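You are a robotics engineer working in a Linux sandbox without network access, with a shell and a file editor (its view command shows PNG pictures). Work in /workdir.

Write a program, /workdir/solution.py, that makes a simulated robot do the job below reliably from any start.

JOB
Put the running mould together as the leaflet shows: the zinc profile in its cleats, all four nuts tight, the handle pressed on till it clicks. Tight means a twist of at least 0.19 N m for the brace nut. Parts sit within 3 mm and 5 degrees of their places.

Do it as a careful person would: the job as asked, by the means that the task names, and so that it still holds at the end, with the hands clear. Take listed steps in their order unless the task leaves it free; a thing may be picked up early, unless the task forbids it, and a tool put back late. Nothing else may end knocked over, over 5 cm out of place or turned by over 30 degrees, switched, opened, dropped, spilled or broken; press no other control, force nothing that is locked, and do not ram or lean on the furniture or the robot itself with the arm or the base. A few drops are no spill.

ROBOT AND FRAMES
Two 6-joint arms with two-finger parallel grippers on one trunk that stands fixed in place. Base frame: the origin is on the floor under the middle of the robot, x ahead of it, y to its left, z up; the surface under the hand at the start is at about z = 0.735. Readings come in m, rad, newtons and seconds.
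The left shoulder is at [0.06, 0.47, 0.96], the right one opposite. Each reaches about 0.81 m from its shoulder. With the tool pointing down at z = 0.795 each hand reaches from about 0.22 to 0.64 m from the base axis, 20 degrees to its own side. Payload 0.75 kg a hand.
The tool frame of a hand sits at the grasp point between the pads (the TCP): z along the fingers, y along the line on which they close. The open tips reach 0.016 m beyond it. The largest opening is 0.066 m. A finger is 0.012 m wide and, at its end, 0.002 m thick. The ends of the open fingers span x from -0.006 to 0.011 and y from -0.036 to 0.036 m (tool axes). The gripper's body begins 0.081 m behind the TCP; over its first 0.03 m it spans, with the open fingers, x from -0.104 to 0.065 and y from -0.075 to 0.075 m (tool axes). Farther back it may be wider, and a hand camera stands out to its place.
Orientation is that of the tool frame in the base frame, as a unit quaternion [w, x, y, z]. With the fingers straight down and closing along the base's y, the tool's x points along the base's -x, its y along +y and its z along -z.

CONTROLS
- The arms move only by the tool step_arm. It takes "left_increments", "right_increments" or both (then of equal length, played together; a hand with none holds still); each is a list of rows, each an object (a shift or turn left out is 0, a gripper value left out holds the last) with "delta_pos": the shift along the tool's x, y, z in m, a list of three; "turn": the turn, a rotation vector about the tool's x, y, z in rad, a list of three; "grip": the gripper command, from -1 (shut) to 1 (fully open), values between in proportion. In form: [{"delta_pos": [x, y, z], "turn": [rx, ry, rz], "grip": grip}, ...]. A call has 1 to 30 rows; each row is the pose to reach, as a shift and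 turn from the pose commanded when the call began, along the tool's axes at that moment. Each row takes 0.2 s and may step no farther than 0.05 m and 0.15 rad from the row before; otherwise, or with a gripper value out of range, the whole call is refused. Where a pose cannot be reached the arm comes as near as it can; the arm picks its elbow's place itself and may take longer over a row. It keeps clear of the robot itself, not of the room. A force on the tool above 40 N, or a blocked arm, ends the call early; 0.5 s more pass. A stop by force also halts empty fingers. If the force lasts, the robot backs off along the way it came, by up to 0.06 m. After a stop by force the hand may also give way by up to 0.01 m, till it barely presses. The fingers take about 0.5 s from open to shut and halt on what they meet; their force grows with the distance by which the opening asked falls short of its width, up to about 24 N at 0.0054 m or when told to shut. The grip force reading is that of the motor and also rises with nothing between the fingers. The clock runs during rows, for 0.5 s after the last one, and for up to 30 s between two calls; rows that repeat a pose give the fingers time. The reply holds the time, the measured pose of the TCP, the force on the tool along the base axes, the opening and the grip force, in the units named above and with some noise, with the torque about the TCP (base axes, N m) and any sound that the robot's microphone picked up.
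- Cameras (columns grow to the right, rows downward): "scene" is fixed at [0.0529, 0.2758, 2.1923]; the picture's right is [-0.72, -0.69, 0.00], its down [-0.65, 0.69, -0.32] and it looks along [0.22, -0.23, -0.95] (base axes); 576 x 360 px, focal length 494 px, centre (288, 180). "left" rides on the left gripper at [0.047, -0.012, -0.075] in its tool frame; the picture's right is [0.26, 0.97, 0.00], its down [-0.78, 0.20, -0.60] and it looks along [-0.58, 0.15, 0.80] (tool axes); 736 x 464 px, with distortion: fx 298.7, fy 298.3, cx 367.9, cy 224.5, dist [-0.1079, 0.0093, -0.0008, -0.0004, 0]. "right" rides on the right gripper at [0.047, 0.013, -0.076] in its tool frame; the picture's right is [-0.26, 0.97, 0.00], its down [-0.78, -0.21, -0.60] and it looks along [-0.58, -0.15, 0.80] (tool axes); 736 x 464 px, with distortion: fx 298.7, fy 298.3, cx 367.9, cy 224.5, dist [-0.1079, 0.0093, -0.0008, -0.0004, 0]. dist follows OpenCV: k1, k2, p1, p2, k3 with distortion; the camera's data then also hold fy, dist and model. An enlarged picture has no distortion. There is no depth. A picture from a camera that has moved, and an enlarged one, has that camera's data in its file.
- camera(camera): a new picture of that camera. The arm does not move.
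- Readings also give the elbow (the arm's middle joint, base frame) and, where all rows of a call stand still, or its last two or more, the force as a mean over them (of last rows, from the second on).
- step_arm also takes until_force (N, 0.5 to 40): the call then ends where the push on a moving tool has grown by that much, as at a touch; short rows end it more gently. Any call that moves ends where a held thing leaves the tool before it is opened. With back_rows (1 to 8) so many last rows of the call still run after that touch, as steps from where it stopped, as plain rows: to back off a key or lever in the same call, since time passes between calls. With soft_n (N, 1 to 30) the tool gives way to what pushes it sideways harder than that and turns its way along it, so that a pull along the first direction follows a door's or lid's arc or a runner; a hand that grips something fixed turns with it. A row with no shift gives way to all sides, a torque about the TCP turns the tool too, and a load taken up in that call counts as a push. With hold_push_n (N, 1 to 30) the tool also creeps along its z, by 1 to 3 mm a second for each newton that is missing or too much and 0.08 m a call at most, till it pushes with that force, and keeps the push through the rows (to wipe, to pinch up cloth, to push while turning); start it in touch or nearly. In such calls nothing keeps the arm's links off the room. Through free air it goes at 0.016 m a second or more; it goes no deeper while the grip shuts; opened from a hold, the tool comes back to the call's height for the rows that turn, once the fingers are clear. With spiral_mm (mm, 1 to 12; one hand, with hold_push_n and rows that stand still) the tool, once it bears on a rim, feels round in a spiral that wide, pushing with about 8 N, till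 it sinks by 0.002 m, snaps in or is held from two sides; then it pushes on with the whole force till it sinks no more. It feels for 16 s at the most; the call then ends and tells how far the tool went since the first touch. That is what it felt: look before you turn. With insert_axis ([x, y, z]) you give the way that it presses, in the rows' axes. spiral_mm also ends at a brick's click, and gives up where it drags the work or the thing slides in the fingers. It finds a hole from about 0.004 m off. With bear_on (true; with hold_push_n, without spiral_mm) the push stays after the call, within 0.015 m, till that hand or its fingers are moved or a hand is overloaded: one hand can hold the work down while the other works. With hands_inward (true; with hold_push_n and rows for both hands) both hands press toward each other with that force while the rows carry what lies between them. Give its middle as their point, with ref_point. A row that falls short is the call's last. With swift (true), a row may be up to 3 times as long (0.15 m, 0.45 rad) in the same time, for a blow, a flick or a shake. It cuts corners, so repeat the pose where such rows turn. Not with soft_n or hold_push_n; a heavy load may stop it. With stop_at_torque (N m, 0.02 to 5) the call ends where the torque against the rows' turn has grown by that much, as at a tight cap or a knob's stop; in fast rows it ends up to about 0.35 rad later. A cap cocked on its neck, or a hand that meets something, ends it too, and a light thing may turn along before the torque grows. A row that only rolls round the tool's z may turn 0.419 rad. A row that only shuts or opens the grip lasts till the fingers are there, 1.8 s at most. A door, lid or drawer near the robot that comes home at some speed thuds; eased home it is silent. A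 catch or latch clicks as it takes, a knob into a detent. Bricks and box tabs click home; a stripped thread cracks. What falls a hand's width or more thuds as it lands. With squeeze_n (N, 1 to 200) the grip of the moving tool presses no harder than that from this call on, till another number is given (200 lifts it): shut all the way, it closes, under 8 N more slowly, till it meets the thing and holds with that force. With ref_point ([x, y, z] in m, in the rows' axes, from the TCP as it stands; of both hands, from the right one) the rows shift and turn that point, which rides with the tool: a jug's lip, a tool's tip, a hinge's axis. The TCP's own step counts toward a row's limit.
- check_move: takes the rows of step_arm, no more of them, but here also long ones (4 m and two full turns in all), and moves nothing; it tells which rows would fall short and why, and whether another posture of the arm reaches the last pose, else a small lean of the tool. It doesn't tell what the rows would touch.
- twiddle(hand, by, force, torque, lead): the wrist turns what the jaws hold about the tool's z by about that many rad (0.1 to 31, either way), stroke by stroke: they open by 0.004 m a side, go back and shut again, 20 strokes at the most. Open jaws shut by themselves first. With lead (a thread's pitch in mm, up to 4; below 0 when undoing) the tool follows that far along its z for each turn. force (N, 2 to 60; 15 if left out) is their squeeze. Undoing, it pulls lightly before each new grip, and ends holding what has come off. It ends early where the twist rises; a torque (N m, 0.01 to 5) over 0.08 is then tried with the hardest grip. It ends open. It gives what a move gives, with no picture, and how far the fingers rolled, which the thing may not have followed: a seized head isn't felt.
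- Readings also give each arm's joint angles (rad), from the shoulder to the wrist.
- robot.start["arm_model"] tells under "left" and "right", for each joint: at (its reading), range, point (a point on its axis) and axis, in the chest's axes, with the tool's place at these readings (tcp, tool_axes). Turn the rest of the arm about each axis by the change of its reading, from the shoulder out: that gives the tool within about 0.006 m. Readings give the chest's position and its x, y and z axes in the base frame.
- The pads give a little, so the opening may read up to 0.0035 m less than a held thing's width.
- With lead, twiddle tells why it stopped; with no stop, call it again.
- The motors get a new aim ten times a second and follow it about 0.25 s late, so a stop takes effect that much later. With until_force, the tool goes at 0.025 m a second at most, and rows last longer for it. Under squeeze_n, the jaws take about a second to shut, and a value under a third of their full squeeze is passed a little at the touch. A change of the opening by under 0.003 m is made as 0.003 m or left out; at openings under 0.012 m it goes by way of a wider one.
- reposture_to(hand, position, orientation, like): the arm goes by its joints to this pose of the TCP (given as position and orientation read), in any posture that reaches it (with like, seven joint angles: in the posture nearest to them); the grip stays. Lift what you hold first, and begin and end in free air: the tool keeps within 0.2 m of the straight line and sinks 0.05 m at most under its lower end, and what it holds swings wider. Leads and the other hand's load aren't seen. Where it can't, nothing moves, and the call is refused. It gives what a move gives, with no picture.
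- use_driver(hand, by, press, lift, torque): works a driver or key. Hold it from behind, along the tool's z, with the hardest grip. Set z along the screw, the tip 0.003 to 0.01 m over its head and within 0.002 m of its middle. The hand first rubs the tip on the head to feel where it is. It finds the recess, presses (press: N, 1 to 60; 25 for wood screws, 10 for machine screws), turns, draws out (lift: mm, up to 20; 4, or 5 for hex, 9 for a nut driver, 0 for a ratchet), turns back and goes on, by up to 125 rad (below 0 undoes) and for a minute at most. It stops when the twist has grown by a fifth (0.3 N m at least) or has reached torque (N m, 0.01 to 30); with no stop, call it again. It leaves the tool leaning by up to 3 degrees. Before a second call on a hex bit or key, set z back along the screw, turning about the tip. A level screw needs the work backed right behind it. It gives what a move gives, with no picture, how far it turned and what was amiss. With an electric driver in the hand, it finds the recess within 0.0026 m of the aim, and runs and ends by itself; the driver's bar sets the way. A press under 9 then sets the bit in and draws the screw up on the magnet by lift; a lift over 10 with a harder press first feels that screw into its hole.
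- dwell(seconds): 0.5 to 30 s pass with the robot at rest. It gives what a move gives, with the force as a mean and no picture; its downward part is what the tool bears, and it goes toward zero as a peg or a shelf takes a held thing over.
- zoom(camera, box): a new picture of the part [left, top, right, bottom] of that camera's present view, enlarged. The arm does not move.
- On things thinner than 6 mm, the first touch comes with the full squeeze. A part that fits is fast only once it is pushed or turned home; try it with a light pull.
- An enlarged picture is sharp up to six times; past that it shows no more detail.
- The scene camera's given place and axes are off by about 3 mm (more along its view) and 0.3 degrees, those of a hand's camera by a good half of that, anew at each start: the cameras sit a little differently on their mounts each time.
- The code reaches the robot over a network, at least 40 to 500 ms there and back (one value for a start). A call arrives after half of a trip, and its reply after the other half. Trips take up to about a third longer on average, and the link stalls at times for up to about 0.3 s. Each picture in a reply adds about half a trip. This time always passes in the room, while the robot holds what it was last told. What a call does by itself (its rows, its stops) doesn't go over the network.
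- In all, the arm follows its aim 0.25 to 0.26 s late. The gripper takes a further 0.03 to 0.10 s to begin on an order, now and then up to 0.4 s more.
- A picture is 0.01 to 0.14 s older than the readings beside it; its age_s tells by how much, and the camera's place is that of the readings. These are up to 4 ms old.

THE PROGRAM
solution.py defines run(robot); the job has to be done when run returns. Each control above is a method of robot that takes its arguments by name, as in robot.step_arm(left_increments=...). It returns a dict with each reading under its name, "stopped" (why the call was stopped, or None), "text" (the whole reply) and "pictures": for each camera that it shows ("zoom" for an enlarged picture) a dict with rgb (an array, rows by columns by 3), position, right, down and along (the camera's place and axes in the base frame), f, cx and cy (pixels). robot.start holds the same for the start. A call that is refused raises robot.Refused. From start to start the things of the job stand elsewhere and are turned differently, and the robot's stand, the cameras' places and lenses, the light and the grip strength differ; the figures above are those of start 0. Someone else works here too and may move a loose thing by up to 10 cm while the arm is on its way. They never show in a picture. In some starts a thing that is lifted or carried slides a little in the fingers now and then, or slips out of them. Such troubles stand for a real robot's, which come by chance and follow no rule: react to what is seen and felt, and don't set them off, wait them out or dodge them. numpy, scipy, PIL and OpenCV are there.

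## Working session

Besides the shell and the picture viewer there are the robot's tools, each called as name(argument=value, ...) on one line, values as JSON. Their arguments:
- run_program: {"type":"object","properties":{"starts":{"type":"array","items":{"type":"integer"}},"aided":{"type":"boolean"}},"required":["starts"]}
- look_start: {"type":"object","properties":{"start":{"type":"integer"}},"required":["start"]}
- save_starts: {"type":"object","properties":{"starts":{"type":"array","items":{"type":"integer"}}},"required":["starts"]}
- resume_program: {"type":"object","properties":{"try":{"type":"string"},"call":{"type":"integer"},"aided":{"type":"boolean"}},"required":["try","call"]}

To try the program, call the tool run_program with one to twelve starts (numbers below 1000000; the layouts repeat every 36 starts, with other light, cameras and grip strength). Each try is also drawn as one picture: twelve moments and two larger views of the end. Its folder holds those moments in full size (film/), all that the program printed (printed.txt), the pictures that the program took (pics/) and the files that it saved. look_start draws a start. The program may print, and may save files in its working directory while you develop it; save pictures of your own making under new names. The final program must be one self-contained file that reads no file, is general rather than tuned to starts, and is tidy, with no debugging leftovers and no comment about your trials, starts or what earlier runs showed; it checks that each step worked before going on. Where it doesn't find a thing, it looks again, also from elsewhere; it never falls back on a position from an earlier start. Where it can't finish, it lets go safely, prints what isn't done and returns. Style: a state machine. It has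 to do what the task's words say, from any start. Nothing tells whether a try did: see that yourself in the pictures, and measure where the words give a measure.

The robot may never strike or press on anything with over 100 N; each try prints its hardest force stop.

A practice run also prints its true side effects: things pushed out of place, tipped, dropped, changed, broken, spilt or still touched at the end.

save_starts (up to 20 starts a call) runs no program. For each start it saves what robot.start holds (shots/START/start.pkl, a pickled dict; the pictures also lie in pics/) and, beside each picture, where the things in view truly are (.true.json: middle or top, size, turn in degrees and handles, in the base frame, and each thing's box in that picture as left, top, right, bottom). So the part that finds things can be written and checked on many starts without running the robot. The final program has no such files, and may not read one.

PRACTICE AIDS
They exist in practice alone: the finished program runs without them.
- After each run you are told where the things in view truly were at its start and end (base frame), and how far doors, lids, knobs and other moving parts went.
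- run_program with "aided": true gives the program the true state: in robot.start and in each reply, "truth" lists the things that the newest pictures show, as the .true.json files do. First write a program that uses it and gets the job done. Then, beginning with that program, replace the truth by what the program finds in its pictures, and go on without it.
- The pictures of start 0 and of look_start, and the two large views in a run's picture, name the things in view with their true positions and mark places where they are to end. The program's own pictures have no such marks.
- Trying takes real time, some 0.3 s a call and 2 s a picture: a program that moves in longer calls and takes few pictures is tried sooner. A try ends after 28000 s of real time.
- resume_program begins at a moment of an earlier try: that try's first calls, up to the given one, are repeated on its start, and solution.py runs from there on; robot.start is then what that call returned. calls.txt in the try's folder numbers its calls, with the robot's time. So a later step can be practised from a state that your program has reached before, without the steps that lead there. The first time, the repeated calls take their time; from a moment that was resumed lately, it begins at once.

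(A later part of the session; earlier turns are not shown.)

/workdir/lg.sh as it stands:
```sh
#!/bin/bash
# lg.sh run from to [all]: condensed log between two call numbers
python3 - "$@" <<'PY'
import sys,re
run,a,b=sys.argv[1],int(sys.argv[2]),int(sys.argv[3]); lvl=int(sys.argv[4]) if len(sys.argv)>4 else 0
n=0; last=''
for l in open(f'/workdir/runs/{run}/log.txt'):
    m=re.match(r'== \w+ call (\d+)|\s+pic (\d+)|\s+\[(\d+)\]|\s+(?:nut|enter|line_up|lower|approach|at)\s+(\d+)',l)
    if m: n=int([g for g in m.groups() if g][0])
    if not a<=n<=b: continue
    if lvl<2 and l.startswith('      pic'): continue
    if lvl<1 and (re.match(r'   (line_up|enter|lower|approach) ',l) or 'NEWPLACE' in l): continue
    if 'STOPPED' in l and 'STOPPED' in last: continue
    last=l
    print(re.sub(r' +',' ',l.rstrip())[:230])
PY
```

```bash
cd /workdir && cat /tmp/tr.py; cat exp/job.py; cat exp/dbg.py; ls runs/031_start105 | grep cp | tr '\n' ' '; ./lg.sh 031_start105 400 760 0 | cut -c1-200 | head -70
```

```text
import sys; A=sys.argv[1:]; sys.argv=sys.argv[:1]
exec(open('/workdir/rp.py').read())
def w(name,show):
    f=getattr(Planner,name)
    def g(self,*a):
        r=f(self,*a); _p('  ',name,show(self,a,r)); return r
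    setattr(Planner,name,g)
w('stations',lambda s,a,r:' '.join('%.0f,%.0f'%tuple(T[:2,3]/MM) for T in r))
sh=lambda s,a,r: r and (r.purpose,r.part and r.part.name,r.arm and r.arm.side,r.goal is not None and r.goal[:3,3]/MM,round(r.cost,1))
for n in ('make_room','move_mould','advance'): w(n,sh)
job=restore(Fake(None),'/workdir/runs/%s.pkl'%A[0]); P=job.planner; sc=job.scene
_p([(p.name,(p.centre/MM).round()) for p in P.loose()], 'barred',[(s.name,p/MM) for s,p in P.barred])
if len(A)<2: P.next_move(job.steps,bool(job.fitting))
else: exec(open(A[1]).read())

def wrap_state(name):
    f = getattr(Job, name)
    def g(self):
        robot = self.rig.robot
        if self.__dict__.get('resume'): return self.__dict__.pop('resume')
        print('== %s call %d t %.0f cpu %.0f' % (name, robot.n, robot.t, time.process_time()))
        if name in ('choose', 'fit', 'check', 'tighten', 'press', 'search', 'set_down', 'recover', 'inspect'): checkpoint(self, name)
        try: r = f(self)
        except Failed:
            print('   at', robot.n, ' < '.join('%s:%d' % (x.name, x.lineno) for x in traceback.extract_tb(sys.exc_info()[2])[:0:-1])); raise
        p = self.plan
        if name in ('choose', 'pick') and p and r.__name__ in ('pick', 'slide', 'fit', 'set_down'):
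            print('   PLAN %s %s by %s cost %.1f from' % (p.purpose, p.part.name, p.arm.side, p.cost), p.part.place / MM, 'tilt %.0f' % (angle_between(p.part.world[:3, 2], Z) / DEG), 'to', p.goal[:3, 3] / MM,
                  'slants %.0f %.0f' % tuple(angle_between((T @ p.grasp)[:3, 2], -Z) / DEG for T in (p.part.world, p.goal)), 'w %.1f' % (p.arm.width / MM))
        if name in ('survey', 'search'):
            for part in self.scene.parts: print('   ', part.name, part.known and part.centre / MM, 'tilt %.0f' % (angle_between(part.world[:3, 2], Z) / DEG))
        return r
    g.__name__ = name; setattr(Job, name, g)
for name in 'survey search choose pick set_down slide fit check tighten press tick inspect recover give_up'.split(): wrap_state(name)
def wrap(cls, name, after):
    f = getattr(cls, name)
    def g(self, *a, **k):
        r = f(self, *a, **k); after(self, r, sys._getframe(1).f_code.co_name); return r
    setattr(cls, name, g)
wrap(Fitting, 'watch', lambda s, r, by: print('   %-8s' % by, s.arm.rig.robot.n, s.misses().ravel() / MM, 'turn', offset(s.home, s.part.world)[3:] / DEG, 'q3 %.2f' % s.arm.q[2], 'f', s.arm.force))
wrap(Fitting, 'rest', lambda s, r, by: print('   rest', r is not None, s.misses().ravel() / MM, 'turn', offset(s.home, s.part.world)[3:] / DEG))
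wrap(Fitting, 'shows_seated', lambda s, r, by: r or print('   NOTSEATED', s.arm.rig.robot.n))
wrap(Tightening, 'observe', lambda s, r, by: print('   nut', s.arm.rig.robot.n, s.fitting.misses().ravel() / MM, 'slipper', s.hands.slipper.place / MM, '%.1f' % (heading(s.hands.slipper.world) / DEG)))
wrap(Tightening, 'snug', lambda s, r, by: print('   snug', s.is_tight(), 'turned %.1f firm %.2f' % (s.fitting.turned, s.firm_for), 'w %.1f' % (s.arm.width / MM), ' '.join('%.0f' % (100 * t) for t in s.twists[-32:])))
wrap(Planner, 'upright', lambda s, r, by: print('   upright', r[0].side, r[2] and 'hold w%.0f slant %.0f cost %.1f' % (r[2].width / MM, angle_between(r[2].grasp[:3, 2], -Z) / DEG, r[2].cost)))
wrap(Hands, 'close_on', lambda s, r, by: print('   closed', by, s.rig.robot.n, ' '.join('%.1f' % (a.width / MM) for a in s.rig.arms)))
wrap(Eyes, 'has_colour', lambda s, r, by: r or print('   NOCOLOUR', s.rig.robot.n))
wrap(Hands, 'press', lambda s, r, by: print('   pressed, clicks', s.rig.clicks))
wrap(Arm, 'settle', lambda s, r, by: r > 1.5 * MM and print('   [%d] UNSETTLED' % s.rig.robot.n, by, s.side, '%.1f' % (r / MM), 'f', s.force, 'lag', (s.q - s.aim - SAG) * 1000))
RESUME = None
def run(robot):
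    robot = Tap(robot)
    try:
        if RESUME:
            path = '/workdir/runs/%s.pkl' % RESUME; n, state = os.path.basename(path)[2:-4].split('_', 1)
            job = restore(robot, path); robot.n = int(n); job.resume = getattr(job, state); job.run()
        else: Job(robot).run()
    except Exception:
        print('CRASH', traceback.format_exc()[-700:])
    import resource; print('END call %d t %.0f cpu %.0f mem %d' % (robot.n, robot.t, time.process_time(), resource.getrusage(0).ru_maxrss / 1000))

# ======================= development hooks
import pickle, time, os, sys, copy, builtins, traceback
np.set_printoptions(precision=1, suppress=True, linewidth=190)
_out = []
def print(*a, **k):
    if not _out: _out.append(open('log.txt', 'w'))
    builtins.print(*a, file=_out[0], flush=True)
    if a and isinstance(a[0], str) and a[0].startswith(('Setback', 'Not ', 'There is', 'The running', 'CRASH')) and not (a[0].startswith('Not done') and ND): builtins.print(*a)
    if a and isinstance(a[0], str) and a[0].startswith('Not done'): ND.append(1)
ND = []
class Tap:
    def __init__(s, robot):
        s.robot, s.start, s.Refused, s.n, s.truth, s.places = robot, robot.start, robot.Refused, 0, [], []
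        s.note(robot.start, True)
    def note(s, o, first=False):
        s.t = o.get('time', getattr(s, 't', 0))
        if 'left_position' in o: s.tools = np.array([o['left_position'], o['right_position']])
        if o.get('truth') and o.get('pictures'):
            s.truth = o['truth']
            for t in s.truth:
                c = np.array(t['centre'])
                if not any(n == t['name'] and norm(c - p) < .008 for n, p in s.places):
                    s.places.append((t['name'], c))
                    if not first and norm(s.tools - c).min() > .12: print('   [%d] NEWPLACE' % s.n, t['name'], c * 1000, t['yaw'], t['tilt'])
    def __getattr__(s, name):
        def f(**kw):
            try: o = getattr(s.robot, name)(**kw)
            except s.Refused as e:
                print('   [%d] REFUSED %s: %s' % (s.n, name, e)); raise
            s.n += 1; s.note(o)
            if o.get('stopped'): print('   [%d] STOPPED %s: %s' % (s.n, name, o['stopped']))
            extra = [l for l in o.get('text', '').split('\n') if 'sound' in l or 'heard' in l]
            if extra: print('   [%d] SOUND' % s.n, extra)
            return o
        return f
def overlay(pic, scene, name, only=None):
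    im = (255 * (pic.rgb[:, :, ::-1] / 255.) ** .75).astype(np.uint8).copy()
    for part in scene.parts:
        if part.known and (only is None or part in only):
            o = scene.outline(pic, [part], 500)
            if len(o):
                f, c = o.match(part.world, 3)
                for (u, v), ok in zip(o.place(part.world)[0], (np.abs(f) < 1.3) & (c > .5)):
                    im[int(round(v)), int(round(u))] = (0, 255, 0) if ok else (255, 0, 255)
    im = im[::-1, ::-1].copy()
    if name: cv2.imwrite(name, im, [cv2.IMWRITE_JPEG_QUALITY, 90])
    return im
_absorb = Scene.absorb
DRAW = True
_frames = []
def freeze(scene, picture):
    idx = lambda o: None if o is None else scene.members.index(o)
    return dict(cov=scene.covariance.astype(np.float32), n=scene.arms[0].rig.robot.n, side=picture.arm.side,
                nodes=[(idx(m.parent), m.local, getattr(m, 'known', None)) if isinstance(m, Node) else (m.errors, m.q, m.remainder, m.width, m.shoulder, m.lens_place) for m in scene.members],
                pic={k: getattr(picture, k) for k in ('size', 'focal', 'centre', 'lens', 'mount')})
def absorb(self, picture, *a, **k):
    robot = self.arms[0].rig.robot; n = robot.n
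    if not _frames: _frames.append(open('frames.pkl', 'wb'))
    pickle.dump(freeze(self, picture), _frames[0]); _frames[0].flush()
    r = _absorb(self, picture, *a, **k)
    print('      pic %d %s f%d' % (n, picture.arm.side[0], picture.focal[0]), ' '.join('%s:%.2f' % (p.name.replace(' ', '')[:4], s) for p, s in r.items() if s is not None))
    sl = self.named('slipper')
    for t in robot.truth:
        if t['name'] == 'slipper' and sl.known and not sl.held:
            d = (heading(sl.world) / DEG - 90 - t['yaw'] + 90) % 180 - 90
            if abs(d) > 3.5: print('   [%d] YAWOFF %.1f' % (n, d))
    if DRAW: overlay(picture, self, 'o%04d.jpg' % n)
    return r
Scene.absorb = absorb
def make(robot):
    scene = kit_scene(); rig = Rig(robot, scene); space = Space(rig, scene)
    return scene, rig, space, Eyes(rig, scene, space)
def checkpoint(job, state):
    rig = job.rig; robot = rig.robot; rig.robot = None
    class P(pickle.Pickler):
        def persistent_id(s, o):
            if isinstance(o, type) and globals().get(o.__name__) is o and o.__module__ == Scene.__module__: return o.__name__
    for arm in rig.arms: arm.view.blurred = {}
    P(open('cp%d_%s.pkl' % (robot.n, state), 'wb')).dump(job); rig.robot = robot
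def restore(robot, path):
    class U(pickle.Unpickler):
        def persistent_load(s, name):
            if name == 'Plan':
                class Q(tuple):
                    def __new__(c, *a): return Plan(*a) if len(a) == len(Plan._fields) else None
                return Q
            return globals()[name]
    job = U(open(path, 'rb')).load(); job.rig.robot = robot
    job.planner.holding = {}; job.rig.__dict__.setdefault('clicks', 0)
    for k, v in vars(Hands(job.rig, job.scene, job.space, job.eyes)).items(): job.hands.__dict__.setdefault(k, v)
    for p in job.scene.parts: p.__dict__.setdefault("fumbled", 0); p.__dict__.setdefault("askew", False)
    for f in job.done + [job.fitting]:
        if f: f.__dict__.setdefault("doubts", 0)
    fresh = {s.name: s for s in leaflet_steps()}
    for s in job.steps: s.__dict__.update(fresh[s.name].__dict__)
    return job
cp0_choose.pkl cp106_choose.pkl cp117_set_down.pkl cp129_choose.pkl cp144_set_down.pkl cp158_choose.pkl cp163_recover.pkl cp164_choose.pkl cp174_set_down.pkl cp184_choose.pkl cp196_fit.pkl cp225_check.pkl cp230_choose.pkl cp243_fit.pkl cp303_check.pkl cp308_choose.pkl cp322_fit.pkl cp364_check.pkl cp369_choose.pkl cp380_set_down.pkl cp391_choose.pkl cp405_fit.pkl cp449_check.pkl cp454_choose.pkl cp468_set_down.pkl cp480_choose.pkl cp492_set_down.pkl cp502_choose.pkl cp512_set_down.pkl cp522_choose.pkl cp534_set_down.pkl cp544_choose.pkl cp561_choose.pkl cp583_choose.pkl cp601_choose.pkl cp623_choose.pkl cp641_choose.pkl cp678_choose.pkl cp82_choose.pkl cp95_set_down.pkl  PLAN fit pillar by right cost 0.1 from [344.9 42.1 789.1] tilt 1 to [ 322.8 -201.9 767.6] slants 8 7 w 20.9
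== fit call 405 t 682 cpu 124
== check call 449 t 735 cpu 135
 rest True [ 0.1 1. -0. ] turn [ 0. -0. -0.4]
== tick call 454 t 735 cpu 137
Done: a pillar on the near stud
== choose call 454 t 735 cpu 137
 PLAN ferry long brace by left cost 2.9 from [598.3 210.5 752.4] tilt 0 to [403.2 60.3 744.3] slants 7 7 w 32.4
== pick call 454 t 735 cpu 148
 closed pick 466 21.2 33.8
 PLAN ferry long brace by left cost 0.5 from [598.8 212.3 791. ] tilt 3 to [403.2 60.3 744.3] slants 7 10 w 21.2
== set_down call 468 t 773 cpu 149
== choose call 480 t 797 cpu 150
 PLAN ferry long brace by left cost 2.9 from [404.4 59.6 744.3] tilt 0 to [363.2 100.3 744.4] slants 0 0 w 34.6
== pick call 480 t 797 cpu 156
 closed pick 490 21.2 33.8
 PLAN ferry long brace by left cost 0.3 from [403. 58.6 786.9] tilt 0 to [363.2 100.3 744.4] slants 0 0 w 21.2
== set_down call 492 t 818 cpu 156
== choose call 502 t 834 cpu 158
 PLAN ferry long brace by left cost 2.2 from [363.6 101.5 744.2] tilt 0 to [403.2 60.3 744.3] slants 0 0 w 34.6
== pick call 502 t 834 cpu 163
 closed pick 510 21.2 33.8
 PLAN ferry long brace by left cost 0.3 from [362.9 100.6 788.4] tilt 0 to [403.2 60.3 744.3] slants 0 0 w 21.2
== set_down call 512 t 853 cpu 165
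== choose call 522 t 869 cpu 165
 PLAN ferry long brace by left cost 2.9 from [404.7 60.8 744.3] tilt 0 to [363.2 100.3 744.3] slants 0 0 w 34.6
== pick call 522 t 869 cpu 172
 closed pick 532 21.2 33.8
 PLAN ferry long brace by left cost 0.1 from [402. 62.7 782.7] tilt 1 to [363.2 100.3 744.3] slants 1 1 w 21.2
== set_down call 534 t 890 cpu 172
== choose call 544 t 905 cpu 173
 PLAN slide stock by right cost 0.0 from [ 424.1 -202.7 744.2] tilt 0 to [ 424.1 -169.9 744.5] slants 0 0 w 33.8
== slide call 544 t 905 cpu 178
 closed slide 553 34.6 17.6
== choose call 561 t 940 cpu 180
 PLAN slide stock by right cost 0.0 from [ 426.5 -171.6 744.4] tilt 0 to [ 426.5 -140. 744.5] slants 0 0 w 30.2
== slide call 561 t 940 cpu 184
 closed slide 573 34.6 17.3
== choose call 583 t 972 cpu 187
 PLAN slide stock by right cost 0.0 from [ 426.6 -143.6 744.4] tilt 0 to [ 426.6 -125.1 744.5] slants 0 0 w 30.2
== slide call 583 t 972 cpu 188
 closed slide 595 34.6 17.3
== choose call 601 t 1003 cpu 190
 PLAN slide stock by right cost 0.1 from [ 428.3 -128.3 744.4] tilt 0 to [428.3 -95. 744.5] slants 0 0 w 30.2
== slide call 601 t 1003 cpu 194
 closed slide 609 34.6 17.3
== choose call 623 t 1036 cpu 198
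 PLAN slide stock by right cost 0.4 from [431.1 -97.9 744.4] tilt 0 to [431.1 -64.9 744.5] slants 8 8 w 30.2
== slide call 623 t 1036 cpu 202
 closed slide 633 34.6 17.6
== choose call 641 t 1064 cpu 204
 PLAN slide stock by right cost 0.7 from [431.3 -68.7 744.4] tilt 0 to [431.3 -49.9 744.6] slants 8 8 w 30.2
== slide call 641 t 1064 cpu 206
 closed slide 648 34.6 17.3
== choose call 678 t 1110 cpu 214
There is no way to get on with the long brace on its studs
== give_up call 678 t 1110 cpu 216
Not done: the long brace on its studs
Not done: the short brace on its studs
Not done: a tight nut on the far stud
Not done: a tight nut on the near stud
Not done: a tight nut on the middle stud
Not done: a tight nut on the end stud
Not done: the handle pressed on its peg
END call 682 t 1122 cpu 216 mem 262
```

```bash
cd /workdir && cat src/e_arm.py
```

```text
# ---------------------------------------------------------------- the arms

LINKS = np.array([(0, 0, 0), (0, 0, 0), (0.06, 0, 0.3), (0, 0, 0.3), (0, 0, 0), (0, 0, 0)])
WRIST_TO_TOOL = 0.1997
LOWEST = np.array([-0.9, -1.6, 0.5, -2.4, -1.7, -2.85])
HIGHEST = np.array([1.9, 1.21, 2.9, 2.4, 2.1, 2.85])
STRAIGHT = 0.25  # the wrist does no work while it is bent by less than this
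HOME = np.array([0.0, -0.25, 1.8, 0.0, 1.55, 0.0])
SAG = np.array([0.5, 26, 5, 0, 1, 0]) * 1e-3  # a joint rests within its FRICTION of this far from its aim
FRICTION = np.array([2.5, 21.5, 4, 1, 1, 2]) * 1e-3
LEARN = 0.4
TOUCH, OVERLOAD = 2.5, 18  # N, upward on the tool
DOWN = spin(Y, np.pi)
OPEN = 0.066


class Arm:
    """An arm: its kinematics with the errors learnt so far, and moves that allow for its joints' friction."""

    def __init__(self, rig, scene, side):
        self.rig, self.scene, self.side = rig, scene, side
        start, sign = rig.robot.start, 1 if side == 'right' else -1
        self.sign = sign
        self.shoulder = np.array(start['chest position']) + (0.06, -0.47 * sign, 0)
        self.axes = np.array([sign * Z, Y, Y, sign * Z, Y, sign * Z])
        self.errors, self.span = np.zeros(9), scene.enrol(self, 9)
        self.hand = Node(scene, self, pose(), sigmas(0.5, 0.12))
        self.q = None
        self.read(start)
        self.lens_place = carry(inv(self.reading), start['pictures'][side]['position'])
        self.camera = Node(scene, self.hand, pose(), np.zeros(6))
        self.forget()
        self.view = Picture(start['pictures'][side], self)
        self.aim, self.synced = self.q.copy(), False
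        self.sag = SAG
        self.load_width = 0
        scene.arms.append(self)

    def forget(self):
        """Takes the errors of the joints, of the shoulder's place and of the camera's mount to be unknown."""
        self.correct(-self.errors)
        self.scene.fade(self.span, 0, np.r_[np.array([0.6, 0.5, 0.6, 2, 2.2, 3]) * DEG, np.full(3, 3.5 * MM)])
        self.camera.attach(self.hand, shift(self.lens_place), sigmas(1.8, 0.3))

    def frames(self, q):
        """The frames of the six joints and of the tool, without the errors."""
        frames = [shift(self.shoulder)]
        for k in range(6):
            frames.append(frames[-1] @ shift(LINKS[k]) @ spin(self.axes[k], q[..., k]))
        return frames[1:] + [frames[-1] @ shift(WRIST_TO_TOOL * Z)]

    def solve(self, T, like=None):
        """Joint angles for a pose of the tool, without the errors; NaN beyond reach.

        The wrist bends the same way as in the joint angles 'like', or else the way that suits best.
        """
        wrist = T[..., :3, 3] - T[..., :3, 2] * WRIST_TO_TOOL - self.shoulder
        upper, fore, kink = norm(LINKS[2]), norm(LINKS[3]), np.arctan2(LINKS[2, 0], LINKS[2, 2])
        cosine = (norm(wrist) ** 2 - upper ** 2 - fore ** 2) / (2 * upper * fore)
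        bend = np.arccos(np.clip(cosine, -1, 1))
        swing = np.arctan2(wrist[..., 1], wrist[..., 0])
        pitch = (np.arctan2(norm(wrist[..., :2]), wrist[..., 2]) - kink
                 - np.arctan2(fore * np.sin(bend), upper + fore * np.cos(bend)))
        rest = inv(spin(Z, swing) @ spin(Y, pitch + bend + kink)) @ T
        sign = self.sign
        q = np.stack([sign * swing, pitch, bend + kink, sign * np.arctan2(rest[..., 1, 2], rest[..., 0, 2]),
                      np.arccos(np.clip(rest[..., 2, 2], -1, 1)), sign * np.arctan2(rest[..., 2, 1], -rest[..., 2, 0])], -1)
        q = np.where(np.abs(cosine)[..., None] > 1, np.nan, q)
        flipped = q * (1, 1, 1, 1, -1, 1) - np.pi * np.sign(q) * (0, 0, 0, 1, 0, 1)
        flip = self.margin(q) < np.minimum(self.margin(flipped), 0.3) if like is None else like[..., 4] < 0
        return np.where(np.asarray(flip)[..., None], flipped, q)

    def tool_at(self, q):
        return shift(self.errors[6:]) @ self.frames(q + self.errors[:6])[-1] @ self.hand.local

    def joints_for(self, T, like=None):
        return self.solve(shift(-self.errors[6:]) @ T @ inv(self.hand.local), like) - self.errors[:6]

    @staticmethod
    def margin(q):
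        """How far the joints are from their limits; negative beyond them."""
        limits = np.minimum(q - LOWEST, HIGHEST - q).min(-1)
        return np.nan_to_num(np.minimum(limits, np.abs(q[..., 4]) - STRAIGHT), nan=-1.0)

    def read(self, reply):
        w, x, y, z = reply[self.side + '_orientation']
        self.reading = pose(Rotation.from_quat([x, y, z, w]).as_matrix(), reply[self.side + '_position'])
        self.width, self.squeeze = reply[self.side + '_width'], reply[self.side + '_grasp_force']
        self.force, self.moment = np.array(reply[self.side + '_wrist_force']), np.array(reply[self.side + '_moment'])
        rough = np.delete(reply[self.side + '_joint angles'], 2)
        q = self.solve(self.reading, rough)
        q = q if np.all(np.abs(q - rough) < 0.05) else rough
        if self.q is not None:
            kept = np.exp(-np.sum(np.maximum(np.abs(q - self.q) - 0.002, 0)) / 1.2)
            self.scene.fade(self.hand.span, kept, sigmas(0.5, 0.12))
            self.hand.local = nudged(pose(), kept * offset(pose(), self.hand.local))
        self.q = q
        self.remainder = inv(self.frames(q)[-1]) @ self.reading
        self.correct(np.zeros(9))

    def correct(self, x):
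        self.errors = self.errors + x
        self.joints = shift(self.errors[6:]) @ np.array(self.frames(self.q + self.errors[:6]))
        self.world = self.joints[-1] @ self.remainder

    def twists(self, about):
        axes = np.einsum('kij,kj->ki', self.joints[:6, :3, :3], self.axes)
        matrix = np.zeros((6, len(self.scene.covariance)))
        matrix[:, self.span] = np.c_[np.c_[np.cross(axes, about - self.joints[:6, :3, 3]), axes].T, np.eye(6)[:, :3]]
        return matrix

    @property
    def tool(self):
        return self.hand.world

    @property
    def load(self):
        return next((part for part in self.scene.parts if part.parent is self.hand), None)

    def bodies(self):
        tool = self.tool
        fingers = [(FINGERS[side], tool @ shift(side * self.width / 2 * Y)) for side in (-1, 1)]
        return fingers + [(PALM, tool), ([FOREARM], self.joints[2])]

    def send(self, aims, width=None, **options):
        """Commands these joint angles, a row for each."""
        for first in range(0, len(aims), 30):
            chunk = np.array(aims[first:first + 30])
            steps = inv(self.frames(self.aim)[-1]) @ self.frames(chunk)[-1]
            rows = [{'delta_pos': step[:3, 3].tolist(), 'turn': turn_of(step).tolist()} for step in steps]
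            if width is not None:
                for row in rows:
                    row['grip'] = float(np.clip(2 * width / OPEN - 1, -1, 1))
            reply = self.rig.call('step_arm', **{self.side + '_increments': rows}, **options)
            self.aim = chunk[-1]
            if reply['stopped']:
                self.lose_aim()
            part = self.load
            if part and self.width < 0.4 * self.load_width:
                part.lose()
                raise Failed('the %s slipped out of the fingers' % part.name)
            if reply['stopped']:
                break
        return reply

    def lose_aim(self):
        self.aim, self.synced = self.q - SAG, False

    def sync(self):
        """Commands the aim outright, as increments drift and a stop loses it. The hand has to be in free air."""
        if not self.synced:
            self.aim = np.clip(self.q - SAG - FRICTION, LOWEST - 0.1, HIGHEST + 0.05)
        T = self.frames(self.aim)[-1]
        self.rig.call('reposture_to', hand=self.side, position=T[:3, 3].tolist(),
                      orientation=np.roll(Rotation.from_matrix(T[:3, :3]).as_quat(), 1).tolist(),
                      like=np.insert(self.aim, 2, 0).tolist())
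        self.synced = True

    def paced(self, aims, pace):
        """The same way from the present aim, in rows of at most pace metres."""
        rows, last = [], self.aim
        for aim in aims:
            trace = self.frames(last + np.linspace(0, 1, 9)[:, None] * (aim - last))[-1]
            steps = offset(trace[:-1], trace[1:])
            count = int(np.ceil(8 * max(norm(steps[:, :3]).max() / pace, norm(steps[:, 3:]).max() / 0.13, 1e-3)))
            rows += [last + (aim - last) * (k + 1) / count for k in range(count)]
            last = aim
        return rows

    def follow(self, path, pace=0.04, width=None, **options):
        """Goes through these joint angles, each commanded beyond by what its friction will hold back."""
        aims, last, resting = [], self.q, self.q
        lag = np.clip(self.q - self.aim, self.sag - FRICTION, self.sag + FRICTION)
        for q in path:
            moving = np.abs(q - resting) > 8e-4
            before, lag = lag, np.where(moving, self.sag - np.sign(q - resting) * FRICTION, lag)
            aims += [last - lag, q - lag] if np.abs(lag - before).max() > 0.01 else [q - lag]
            last, resting = q, np.where(moving, q, resting)
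        aims = self.paced(aims, pace)
        return self.send(aims + aims[-1:], width, **options)

    def glide(self, goal, pace=0.01, width=None, **options):
        """Takes the tool along a straight line to the goal."""
        whole = offset(self.tool, goal)
        count = int(np.ceil(norm(whole[:3]) / pace + 1e-6))
        path = self.joints_for(nudged(self.tool, np.outer(np.arange(1, count + 1) / count, whole)), self.q)
        if self.margin(path[-1]) < -0.15 or np.isnan(path).any():
            raise Failed('out of the %s hand\'s reach' % self.side)
        return self.follow(path, 2 * pace, width, **options)

    def rise(self, height):
        """Takes the tool straight up, as far towards this height as it reaches."""
        goals = shift(np.outer(np.linspace(height, 0, 12), Z)) @ self.tool
        self.glide(goals[np.argmax(self.margin(self.joints_for(goals, self.q)) > min(self.margin(self.q), 0) - 0.05)])

    def edge(self, goal, point, free=True):
        """One small step that brings a point of the tool's frame to where the goal puts it, by the surest joints.

        In free air, and wherever it bears on nothing, the joints' sag is learnt from how far they went.
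        """
        here = carry(self.tool, point)
        weights = 1 / sigmas((0.25, 0.25, 0.6), (0.5, 0.5, 0.2))
        wanted = np.r_[carry(goal, point) - here, offset(self.tool, goal)[3:]] * weights
        slopes = self.twists(here)[:, self.span][:, :6] * weights[:, None]
        choices = []
        for shoulder, elbow in itertools.product((0, 1), (0, 1)):
            used = slopes * (1, shoulder, elbow, 1, 1, 1)
            change = np.linalg.solve(used.T @ used + np.eye(6) / 0.025 ** 2, used.T @ wanted)
            reverses = change[1] * (self.q - self.aim - self.sag)[1] > 0
            choices.append((np.sum((used @ change - wanted) ** 2) + 0.5 * shoulder + 2.5 * elbow + 5 * reverses, change))
        change = min(choices, key=lambda choice: choice[0])[1]
        way = np.sign(change) * (np.abs(change) > np.array([0.6, 0.5, 1, 1, 1, 1.5]) * 1e-3)
        aim = np.where(way, self.q + change - self.sag + way * FRICTION, self.aim)
        if not self.send(self.paced([aim], 0.015))['stopped'] and (free or self.force[2] < TOUCH):
            lag = self.q - self.aim
            sag = self.sag + LEARN * np.abs(way) * np.clip(lag - self.sag + way * FRICTION, -0.01, 0.01)
            self.sag = np.clip(sag, SAG - 0.02, SAG + 0.02)

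    def settle(self, goal, point, within, tries=8):
        """Edges until a point of the tool's frame is where the goal puts it. Gives the miss, with height counting less."""
        for attempt in range(tries + 1):
            miss = norm((carry(goal, point) - carry(self.tool, point)) * (1, 1, 0.4))
            if attempt == tries or self.force[2] > OVERLOAD or (miss < within and norm(offset(self.tool, goal)[3:] * (1, 1, 2.5)) < 1 * DEG):
                return miss
            self.edge(goal, point)

    def grip(self, width, **options):
        return self.send([self.aim] * 3, width, **options)


class Overhead:
    """The fixed camera above the table."""

    def __init__(self, rig, scene):
        self.side, self.scene, self.reading = 'scene', scene, pose()
        self.lens_place = np.array(rig.robot.start['pictures']['scene']['position'])
        self.camera = Node(scene, None, shift(self.lens_place), sigmas((3, 3, 6), 0.3))


class Rig:
    """The robot with both arms; every reply updates their readings."""

    def __init__(self, robot, scene):
        self.robot, self.clicks = robot, 0
        self.left, self.right = self.arms = [Arm(self, scene, side) for side in ('left', 'right')]
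        self.overhead = Overhead(self, scene)

    def call(self, control, **arguments):
        reply = getattr(self.robot, control)(**arguments)
        self.clicks += any(sound in reply['text'].partition('heard')[2] for sound in ('click', 'snap'))
        for arm in self.arms:
            if arm.side + '_position' in reply:
                arm.read(reply)
        return reply

    def other(self, arm):
        return self.left if arm is self.right else self.right

    def photograph(self, arm):
        return Picture(self.call('camera', camera=arm.side)['pictures'][arm.side], arm)

    def enlarge(self, arm, point, radius):
        """An enlarged picture of what lies within the radius of the point."""
        view = arm.view
        half = view.size * np.clip(radius * view.focal[1] / norm(point - arm.camera.place) / view.size[1], 0.085, 0.49)
        middle = np.clip(view.project(point), half, view.size - half)
        area = np.r_[middle - half, middle + half].astype(int).tolist()
        return Picture(self.call('zoom', camera=arm.side, box=area)['pictures']['zoom'], arm)
```

```bash
cd /workdir && cat src/g_eyes.py; awk '/== slide call 641/,/== choose call 678/' runs/031_start105/log.txt | cut -c1-150 | head -30
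```

```text
# ---------------------------------------------------------------- looking

BOARD_TOP = 0.744
BOARD_HALF = np.array([0.1795, 0.45])
FLAT = sigmas((1, 1, 0.02), (0.01, 0.01, 0.6))
# Where the large parts stand in the kit, on the board: x, y and z in mm, and the heading in degrees.
KIT = {'slipper': (-5.5, 70, 0, 0), 'stock': (89.6, -251, 0, 0), 'zinc': (4.6, -295.7, 0, 0),
       'long brace': (94.6, 300.5, 8, 91), 'short brace': (34.6, 300.5, 8, 88)}
# Views of the board's left half: the point in mm, the distance in m, and slant, bearing and lean in degrees.
SURVEY = [((20, 220), 0.47, 10, 35, 0), ((-90, 70), 0.34, 15, 10, 15), ((130, 110), 0.36, 35, -30, -10),
          ((130, 400), 0.33, 25, 50, 0), ((-90, 430), 0.30, 0, -25, 15), ((-110, 260), 0.30, 5, 85, -15),
          ((120, 270), 0.28, 45, 0, 12), ((-20, 90), 0.30, 25, -70, 0)]


def attitude(bearing, tilt, lean=0.0):
    """The tool turned to a bearing, then tilted with its camera underneath, then leant sideways."""
    return spin(Z, bearing) @ spin(Y, -np.asarray(tilt)) @ spin(X, lean) @ DOWN


def bearing_of(way):
    return np.arctan2(way[..., 1], way[..., 0])


class Eyes:
    """Points the hand cameras, and keeps the scene up to date with what they see."""

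    def __init__(self, rig, scene, space):
        self.rig, self.scene, self.space = rig, scene, space
        self.board = scene.named('board')

    def viewpoint(self, arm, point, distance, slant, bearing, lean=0.0, sight=13 * DEG, clear=None, others=()):
        """Joint angles for a view of the point that is as near to the one described as reach and room allow.

        The line of sight slants from the vertical, and passes the fingers at the angle 'sight' to the tool's axis.
        With 'clear', nothing farther than that from the point may block it.
        'Others' are joint angles that the other arm is going to have.
        """
        scale, tilted, turned = combinations((1, 0.85, 0.7, 1.2, 1.45), np.arange(-30, 31, 10) * DEG,
                                             np.arange(-90, 91, 15) * DEG)
        T = attitude(bearing_of(point - arm.shoulder) + bearing + turned, slant - sight + tilted, lean)
        T = shift(point) @ T @ shift(-arm.lens_place - np.outer(scale * distance, (-np.sin(sight), 0, np.cos(sight))))
        q = arm.joints_for(T)
        usable, obstacles = arm.margin(q) > 0.1, self.space.obstacles()
        if clear is not None:
            ways = unit(carry(T, arm.lens_place) - point)
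            bodies = obstacles + self.rig.other(arm).bodies()
            for start in point + 0.008 * np.array([X, -X, Y, -Y]):
                usable &= np.isinf(cast(bodies, start, ways, clear)[0])
        order = np.argsort(2 * np.abs(np.log(scale)) + 2 * np.abs(tilted) + 1.5 * np.abs(turned) + (q[:, 4] < 0))
        q = q[order[usable[order]]]
        for first in range(0, len(q), 12):
            some = q[first:first + 12]
            rooms = [self.space.apart(arm, some, other) for other in [self.rig.other(arm).q, *others]]
            free = np.min(rooms + [self.space.room(arm, some, OPEN, obstacles)], 0) > 0.025
            if free.any():
                return some[free][0]
        return None

    def picture(self, arm, point=None, radius=0.03):
        return self.rig.photograph(arm) if point is None else self.rig.enlarge(arm, point, radius)

    def look(self, arm, point=None, radius=0.03):
        """Fits the scene to a new picture, enlarged if a point is given."""
        picture = self.picture(arm, point, radius)
        return picture, self.scene.absorb(picture)

    def sees(self, look, part, spread, pivot=None):
        """Whether the look shows the part; None if it is out of view. It may have strayed by many spreads."""
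        picture, shares = look
        if shares.get(part) is None or shares[part] >= SEEN:
            return shares.get(part) and True
        covariance = self.scene.covariance.copy()
        for scale in (3, 8):
            part.loosen(scale * spread, pivot)
            if (self.scene.fit(picture, part, SEEN + 0.1) or 0) >= SEEN + 0.1:
                return True
        self.scene.covariance = covariance
        return False

    def watch_from_side(self, arm, point, others):
        """Points the other hand's camera at the place where this arm works. Gives that hand, if it has a view."""
        other = self.rig.other(arm)
        q = None if other.load else self.viewpoint(other, point, 0.3, 65 * DEG, 0, clear=0.025, others=others)
        if q is None:
            return None
        self.space.travel(other, q)
        return other

    def views(self, point, distance, angles):
        """Takes the nearer hand to views of the point, one for each slant and bearing, and yields that hand."""
        arm = self.rig.left if point[1] > 0 else self.rig.right
        for slant, bearing in angles:
            for arm in (arm, self.rig.other(arm)):
                self.space.park(but=arm)
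                q = self.viewpoint(arm, point, distance, slant * DEG, bearing * DEG, clear=0.03)
                if q is not None:
                    self.space.travel(arm, q)
                    yield arm
                    break

    # ------------------------------------------------------------ how things rest

    def ground(self, points):
        """Height of the board or the table under these points."""
        local = carry(inv(self.board.world), points)
        return self.board.place[2] - 9 * MM * np.any(np.abs(local[..., :2]) > BOARD_HALF, -1)

    def rested(self, part, T):
        """These poses of a part, lowered or raised until it lies on the board or the table."""
        corners = carry(T, part.corners)
        return shift(np.multiply.outer((self.ground(corners) - corners[..., 2]).max(-1), Z)) @ T

    def settled(self, part, T):
        """The pose that a part comes to rest in when it is let go in pose T."""
        return self.rested(part, levelled(T) if angle_between(T[:3, 2], Z) < 45 * DEG else T)

    # ------------------------------------------------------------ finding things

    def lock_on(self, picture):
        """Fits a camera that may be far off to the board and all that is on it. Gives whether they then agree."""
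        scene = self.scene
        best = (0, before := scene.snapshot())
        for _ in range(5):
            scene.restore(before)
            scene.fit(picture, self.board, along=[part for part in scene.parts if part.known and part is not self.board])
            shares = {part.kind: share for part, share in scene.absorb(picture).items() if share is not None}
            score = np.mean([shares.get('board', 0)] * 3 + list(shares.values()))
            best = max(best, (score, scene.snapshot()), key=lambda entry: entry[0])
            if score > 0.8 and shares.get('slipper', 1) > 0.7:
                break
        scene.restore(best[1] if best[0] > 0.55 else before)
        return best[0] > 0.55

    def lay_out_kit(self):
        """Expects the large parts in their places in the kit."""
        for name, (x, y, z, yaw) in KIT.items():
            part = self.scene.named(name)
            part.attach(self.board, shift(np.array([x, y, z]) * MM) @ spin(Z, yaw * DEG),
                        sigmas((2, 2, 0.05), (0.03, 1 if name == 'zinc' else 0.03, 1.5)))
            part.known = True

    def find_board(self):
        """Slides a drawing of the board and its parts over the overhead picture until their colours agree."""
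        picture = self.rig.photograph(self.rig.overhead)
        board, camera = self.board, picture.pose[:3, 3]
        board.local, board.known = shift((0.45, 0, BOARD_TOP)), True
        grid = combinations(np.arange(-0.19, 0.25, 0.012), np.arange(-0.52, 0.52, 0.012), [0]).T
        rays = unit(carry(board.world, grid) - camera)
        depth, colour = cast([part.body for part in self.scene.parts if part.known], camera, rays)
        met = np.isfinite(depth)
        points, colour = carry(inv(board.world), camera + rays[met] * depth[met, None]), tinted(colour[met])
        x, y, yaw = combinations(np.arange(0.25, 0.66, 0.012), np.arange(-0.24, 0.25, 0.012),
                                 np.arange(-12, 13, 4) * DEG)
        poses = shift(np.c_[x, y, np.full(len(x), BOARD_TOP)]) @ spin(Z, yaw)
        cells = combinations(np.arange(2, picture.size[0], 4), np.arange(2, picture.size[1], 4)).T
        blockers = self.scene.bodies(picture, self.scene.parts)
        free = np.isinf(cast(blockers, camera, picture.rays(cells))[0]).reshape(picture.size // 4).T
        scores = []
        for some in np.array_split(poses, 100):
            uv = picture.pixels(carry(inv(picture.pose) @ some, points))
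            weight = cv2.remap(np.float32(free), np.float32(uv / 4), None, cv2.INTER_NEAREST)[..., None]
            seen, expected = (v - np.sum(v * weight, 1, keepdims=True) / (weight.sum(1, keepdims=True) + 1)
                              for v in (tinted(np.log(picture.sample(uv, 2))), colour))
            both, first, second = (np.sum(v * weight, (1, 2)) for v in (seen * expected, seen ** 2, expected ** 2))
            scores.append(both / np.sqrt(first * second + 1e3))
        board.attach(None, poses[np.argmax(np.concatenate(scores))], sigmas((15, 15, 1), (0.02, 0.02, 2)))
        board.known = self.lock_on(picture)
        if not board.known:
            raise Failed('the board is not to be seen')

    def survey(self, turn=0):
        """Pictures of the whole table from both hands. They also teach the scene the arms' errors."""
        pictures = []
        for arm in self.rig.arms:
            self.space.travel(self.rig.other(arm), HOME, OPEN)
            count = len(pictures)
            for (x, y), distance, slant, bearing, lean in SURVEY:
                point = carry(self.board.world, np.array([x, -arm.sign * y, 0]) * MM)
                q = self.viewpoint(arm, point, distance, slant * DEG, -arm.sign * (bearing + turn) * DEG,
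                                   -arm.sign * lean * DEG, 22 * DEG)
                if q is not None:
                    self.space.travel(arm, q, OPEN)
                    picture = self.rig.photograph(arm)
                    pictures += [picture.pin(self.board)] if self.lock_on(picture) else []
            if len(pictures) < count + len(SURVEY) // 2:
                self.board.known = False
                raise Failed('the %s hand\'s pictures do not agree with each other' % arm.side)
        return pictures

    def look_around(self, point, distance, angles):
        return [self.look(arm)[0].pin(self.board) for arm in self.views(point, distance, angles)]

    def colour_votes(self, pictures, points, without=()):
        """How clearly the pictures show each small part's colour at these points, and how many show them at all."""
        votes, views = np.zeros((3, len(points))), np.zeros(len(points))
        for picture in pictures:
            eye, bodies = picture.pose[:3, 3], self.scene.bodies(picture, without)
            uv, to = picture.project(points), points - eye
            k = np.flatnonzero(picture.inside(uv) & (angle_between(to, picture.pose[:3, 2]) < 1.1) & (norm(to) < 0.7))
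            k = k[cast(bodies, eye, unit(to[k]))[0] > norm(to[k])]
            grid = combinations(np.arange(10, picture.size[0], 30), np.arange(10, picture.size[1], 30)).T
            bare = norm(cast(bodies, eye, picture.rays(grid))[1] - np.log(np.add(COLOURS['board'], 12))) < 0.01
            if len(k) and bare.sum() > 5:
                board = np.median(picture.sample(grid[None, bare], 1)[0], 0)
                colour = np.log(picture.sample(uv[None, k], 1)[0] / board)
                red, blue = colour[:, 0] - colour[:, 1], colour[:, 2] - colour[:, 1]
                warmth, handle = red + 0.4 * blue, np.clip((red - 0.55) / 0.15, 0, 1)
                votes[:, k] += [np.clip((-warmth - 0.05) / 0.05, 0, 1),
                                np.clip((warmth - 0.07) / 0.06, 0, 1) * (1 - handle) * (blue < -0.5 * red), handle]
                views[k] += 1
        return dict(zip(('nut', 'pillar', 'handle'), votes / (views + 0.6))), views

    def candidates(self, pictures):
        """Spots where small parts may lie, the likeliest first, and the points of the table that no picture shows."""
        xs, ys = np.arange(-0.2, 0.27, 0.004), np.arange(-0.54, 0.54, 0.004)
        points = carry(self.board.world, combinations(xs, ys, [0]).T)
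        points[:, 2] = self.ground(points) + 10 * MM
        votes, views = self.colour_votes(pictures, points)
        spots = []
        for kind, vote in votes.items():
            vote = cv2.GaussianBlur(vote.reshape(len(xs), len(ys)), (0, 0), 1.3).ravel()
            for _ in range(12):
                peak, distance = vote.max(), norm(points[:, :2] - points[vote.argmax(), :2])
                if peak < 0.15:
                    break
                blob = (distance < (0.045 if kind == 'pillar' else 0.018)) & (vote > 0.75 * peak)
                spot = np.average(points[blob], 0, vote[blob])
                spots.append((peak, kind, spot))
                vote[(distance < 0.02) | blob | (norm(points - spot) < 0.02)] = 0
        return [(kind, spot) for _, kind, spot in sorted(spots, key=lambda entry: -entry[0])], points[views == 0]

    def agreement(self, part, pictures, T):
        """Fits a round part to the pictures from pose T. Gives the share of its edges found, and the pose."""
        for spread in (sigmas((2, 2, 1), 5), sigmas(1, 3)):
            part.move_to(self.board, T, spread)
            shares = [self.scene.fit(picture, part, 0.3) for picture in pictures]
            T = part.world
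        return np.mean([s for s in shares if s is not None] or [0]), T

    def guesses(self, part, pictures, spot, postures):
        """The likeliest poses of a round part near the spot, one for each of these tilts and bearings."""
        reach, ranked = 0.021 if part.kind == 'pillar' else 0.015, []
        moves = shift(spot + combinations(*[np.arange(-reach, reach + MM, 0.003)] * 2, [0]).T)
        for tilt, bearing in postures:
            poses = self.rested(part, moves @ spin(Z, bearing * DEG) @ spin(Y, tilt * DEG) @ shift(-part.middle))
            scores = np.zeros(len(poses))
            for picture in pictures:
                body = part.solids, poses[len(poses) // 2]
                outline = Outline(picture, [body], self.scene.bodies(picture, [part]), 70)
                if len(outline) > 11:
                    scores += outline.scores(poses, 2 * MM * picture.focal[0] / norm(spot - picture.pose[:3, 3]))
            ranked.append((scores.max(), poses[scores.argmax()]))
        return [T for _, T in sorted(ranked, key=lambda entry: -entry[0])]

    def recognise(self, part, pictures, spot):
        """Finds how a round part lies near the spot: in its usual posture, in any other, or end for end."""
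        usual = [(81, a) for a in range(0, 360, 15)] if part.kind == 'handle' else [(0, 0)]
        every = [(tilt, a) for tilt in range(0, 91 if part.kind == 'pillar' else 181, 15)
                 for a in np.linspace(0, 360, int(23 * np.sin(tilt * DEG)) + 1, endpoint=False)]
        best = (0, None)

        def candidates():
            yield from self.guesses(part, pictures, spot, usual)[:5]
            yield from self.guesses(part, pictures, spot, every)[:20]
            for flip, along in itertools.product((np.pi, 0), (-5, 0, 5)):
                yield best[1] @ shift(part.middle + along * MM * Z) @ spin(X, flip) @ shift(-part.middle)

        for T in candidates():
            best = max(self.agreement(part, pictures, T), best, key=lambda entry: entry[0])
            if best[0] > 0.83:
                break
        share, T = best
        if angle_between(T[:3, 2], Z) < 7 * DEG and abs(T[2, 3] - self.ground(T[:3, 3])) < 3 * MM:
            part.move_to(self.board, self.settled(part, T), sigmas((1, 1, 0.2), 0.2))
        else:
            part.move_to(self.board, T, sigmas(1, 2))
        part.known = share > SURE

    def has_colour(self, part, pictures):
        points = part.centre + 6 * MM * np.array([X, -X, Y, -Y, Z, -Z])
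        return self.colour_votes(pictures, points, [part])[0][part.kind].mean() > 0.15

    def slide_to_fit(self, part, pictures, T, reach, turn):
        """Finds a large part that stands as in pose T, but up to reach away and turned by up to turn."""
        step, centre = max(0.005, part.radius / 25), carry(T, part.middle)
        x, y, yaw = combinations(*[np.arange(-reach, reach + MM, step)] * 2, np.arange(-turn, turn + MM, 5 * DEG))
        poses = shift(centre + np.c_[x, y, 0 * x]) @ spin(Z, yaw) @ shift(-centre) @ T
        best, hint = (0.6, None), part.world
        part.move_to(self.board, T, FLAT)
        outlines = [self.scene.outline(picture, [part] + part.riders, 400) for picture in pictures]
        outlines = sorted((outline for outline in outlines if len(outline) > 25), key=len, reverse=True)[:3]
        for outline in outlines:
            outline.keep(np.ones(len(outline)), 110)
            picture = outline.picture
            scores = outline.scores(poses, max(2, step * picture.focal[0] / norm(centre - picture.pose[:3, 3])))
            for _ in range(4):
                k = scores.argmax()
                part.move_to(self.board, poses[k], sigmas((4, 4, 0.1), (0.05, 0.05, 2.5)))
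                shares = [self.scene.fit(other.picture, part) for other in [outline] + outlines][1:]
                share = np.mean([s for s in shares if s is not None] or [0])
                best = max(best, (share, part.world), key=lambda entry: entry[0])
                scores[(np.hypot(x - x[k], y - y[k]) < 3 * step) & (np.abs(yaw - yaw[k]) < 12 * DEG)] = -1
            if best[0] > 0.8:
                break
        part.move_to(self.board, hint if best[1] is None else best[1], sigmas((2, 2, 0.1), (0.05, 0.05, 1)))
        part.known = best[1] is not None

    def missing(self):
        return [part for part in self.scene.parts if not part.known and part.kind != 'leaflet']

    def search(self, pictures):
        """Finds the missing parts that the pictures show. Gives the points of the table that they do not show."""
        for part in self.missing():
            if not part.round:
                level = levelled(part.world)
                for T, turn in ((level, 30 * DEG), (self.rested(part, level), 90 * DEG)):
                    if not part.known:
                        self.slide_to_fit(part, pictures, T, 0.12, turn)
        spots, unseen = self.candidates(pictures)
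        for kind, spot in spots:
            parts = [part for part in self.missing() if part.kind == kind]
            if parts and self.colour_votes(pictures, spot[None])[0][kind][0] > 0.1:
                wide, enlarged = [], []
                for arm in self.views(spot, 0.22, ((30, 35), (50, -25))):
                    wide.append(self.look(arm)[0].pin(self.board))
                    enlarged.append(self.rig.enlarge(arm, spot, 0.045).pin(self.board))
                self.recognise(parts[0], enlarged, spot)
                if parts[0].known and not self.has_colour(parts[0], wide):
                    parts[0].lose()
        return unseen
== slide call 641 t 1064 cpu 206
      pic 644 r f298 boar:1.00 slip:0.88 stoc:0.83 zinc:0.82 pill:0.17 pill:1.00 long:1.00 hand:0.69 nut:0.91
      pic 646 r f298 boar:1.00 slip:0.89 stoc:0.75 zinc:0.87 pill:0.12 pill:1.00 long:1.00 hand:0.48
   closed slide 648 34.6 17.3
   [650] NEWPLACE zinc profile [ 415. -153.  800.] -93.0 0
      pic 650 r f298 boar:0.99 slip:0.85 stoc:0.60 zinc:0.64 pill:0.23 pill:1.00 long:0.96
      pic 652 r f298 boar:0.99 slip:0.88 stoc:0.63 zinc:0.75 pill:0.23 pill:1.00 long:1.00
      pic 654 r f298 boar:0.99 slip:0.86 stoc:0.71 zinc:0.78 pill:0.20 pill:1.00 long:1.00
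      pic 656 r f298 boar:1.00 slip:0.86 stoc:0.73 zinc:0.86 pill:0.23 pill:1.00 long:1.00
      pic 658 r f298 boar:1.00 slip:0.88 stoc:0.71 zinc:0.85 pill:0.23 pill:1.00 long:1.00
      pic 660 r f298 boar:1.00 slip:0.86 stoc:0.71 zinc:0.87 pill:0.23 pill:1.00 long:1.00
      pic 662 r f298 boar:1.00 slip:0.89 stoc:0.71 zinc:0.88 pill:0.23 pill:1.00 long:0.99
      pic 664 r f298 boar:1.00 slip:0.89 stoc:0.73 zinc:0.87 pill:0.23 pill:1.00 long:1.00
      pic 666 r f298 boar:1.00 slip:0.88 stoc:0.71 zinc:0.88 pill:0.23 pill:1.00 long:1.00
      pic 668 r f298 boar:1.00 slip:0.89 stoc:0.71 zinc:0.89 pill:0.22 pill:1.00 long:1.00
      pic 670 r f298 boar:1.00 slip:0.90 stoc:0.74 zinc:0.90 pill:0.23 pill:1.00 long:0.99
      pic 672 r f298 boar:1.00 slip:0.90 stoc:0.73 zinc:0.88 pill:0.23 pill:1.00 long:0.99
      pic 674 r f298 boar:0.99 slip:0.91 stoc:0.70 zinc:0.88 pill:0.23 pill:1.00 long:0.97
      pic 676 r f298 boar:1.00 slip:0.90 stoc:0.75 zinc:0.89 pill:0.23 pill:1.00 long:0.99
== choose call 678 t 1110 cpu 214
```

View /workdir/runs/031_start105/o0644.jpg

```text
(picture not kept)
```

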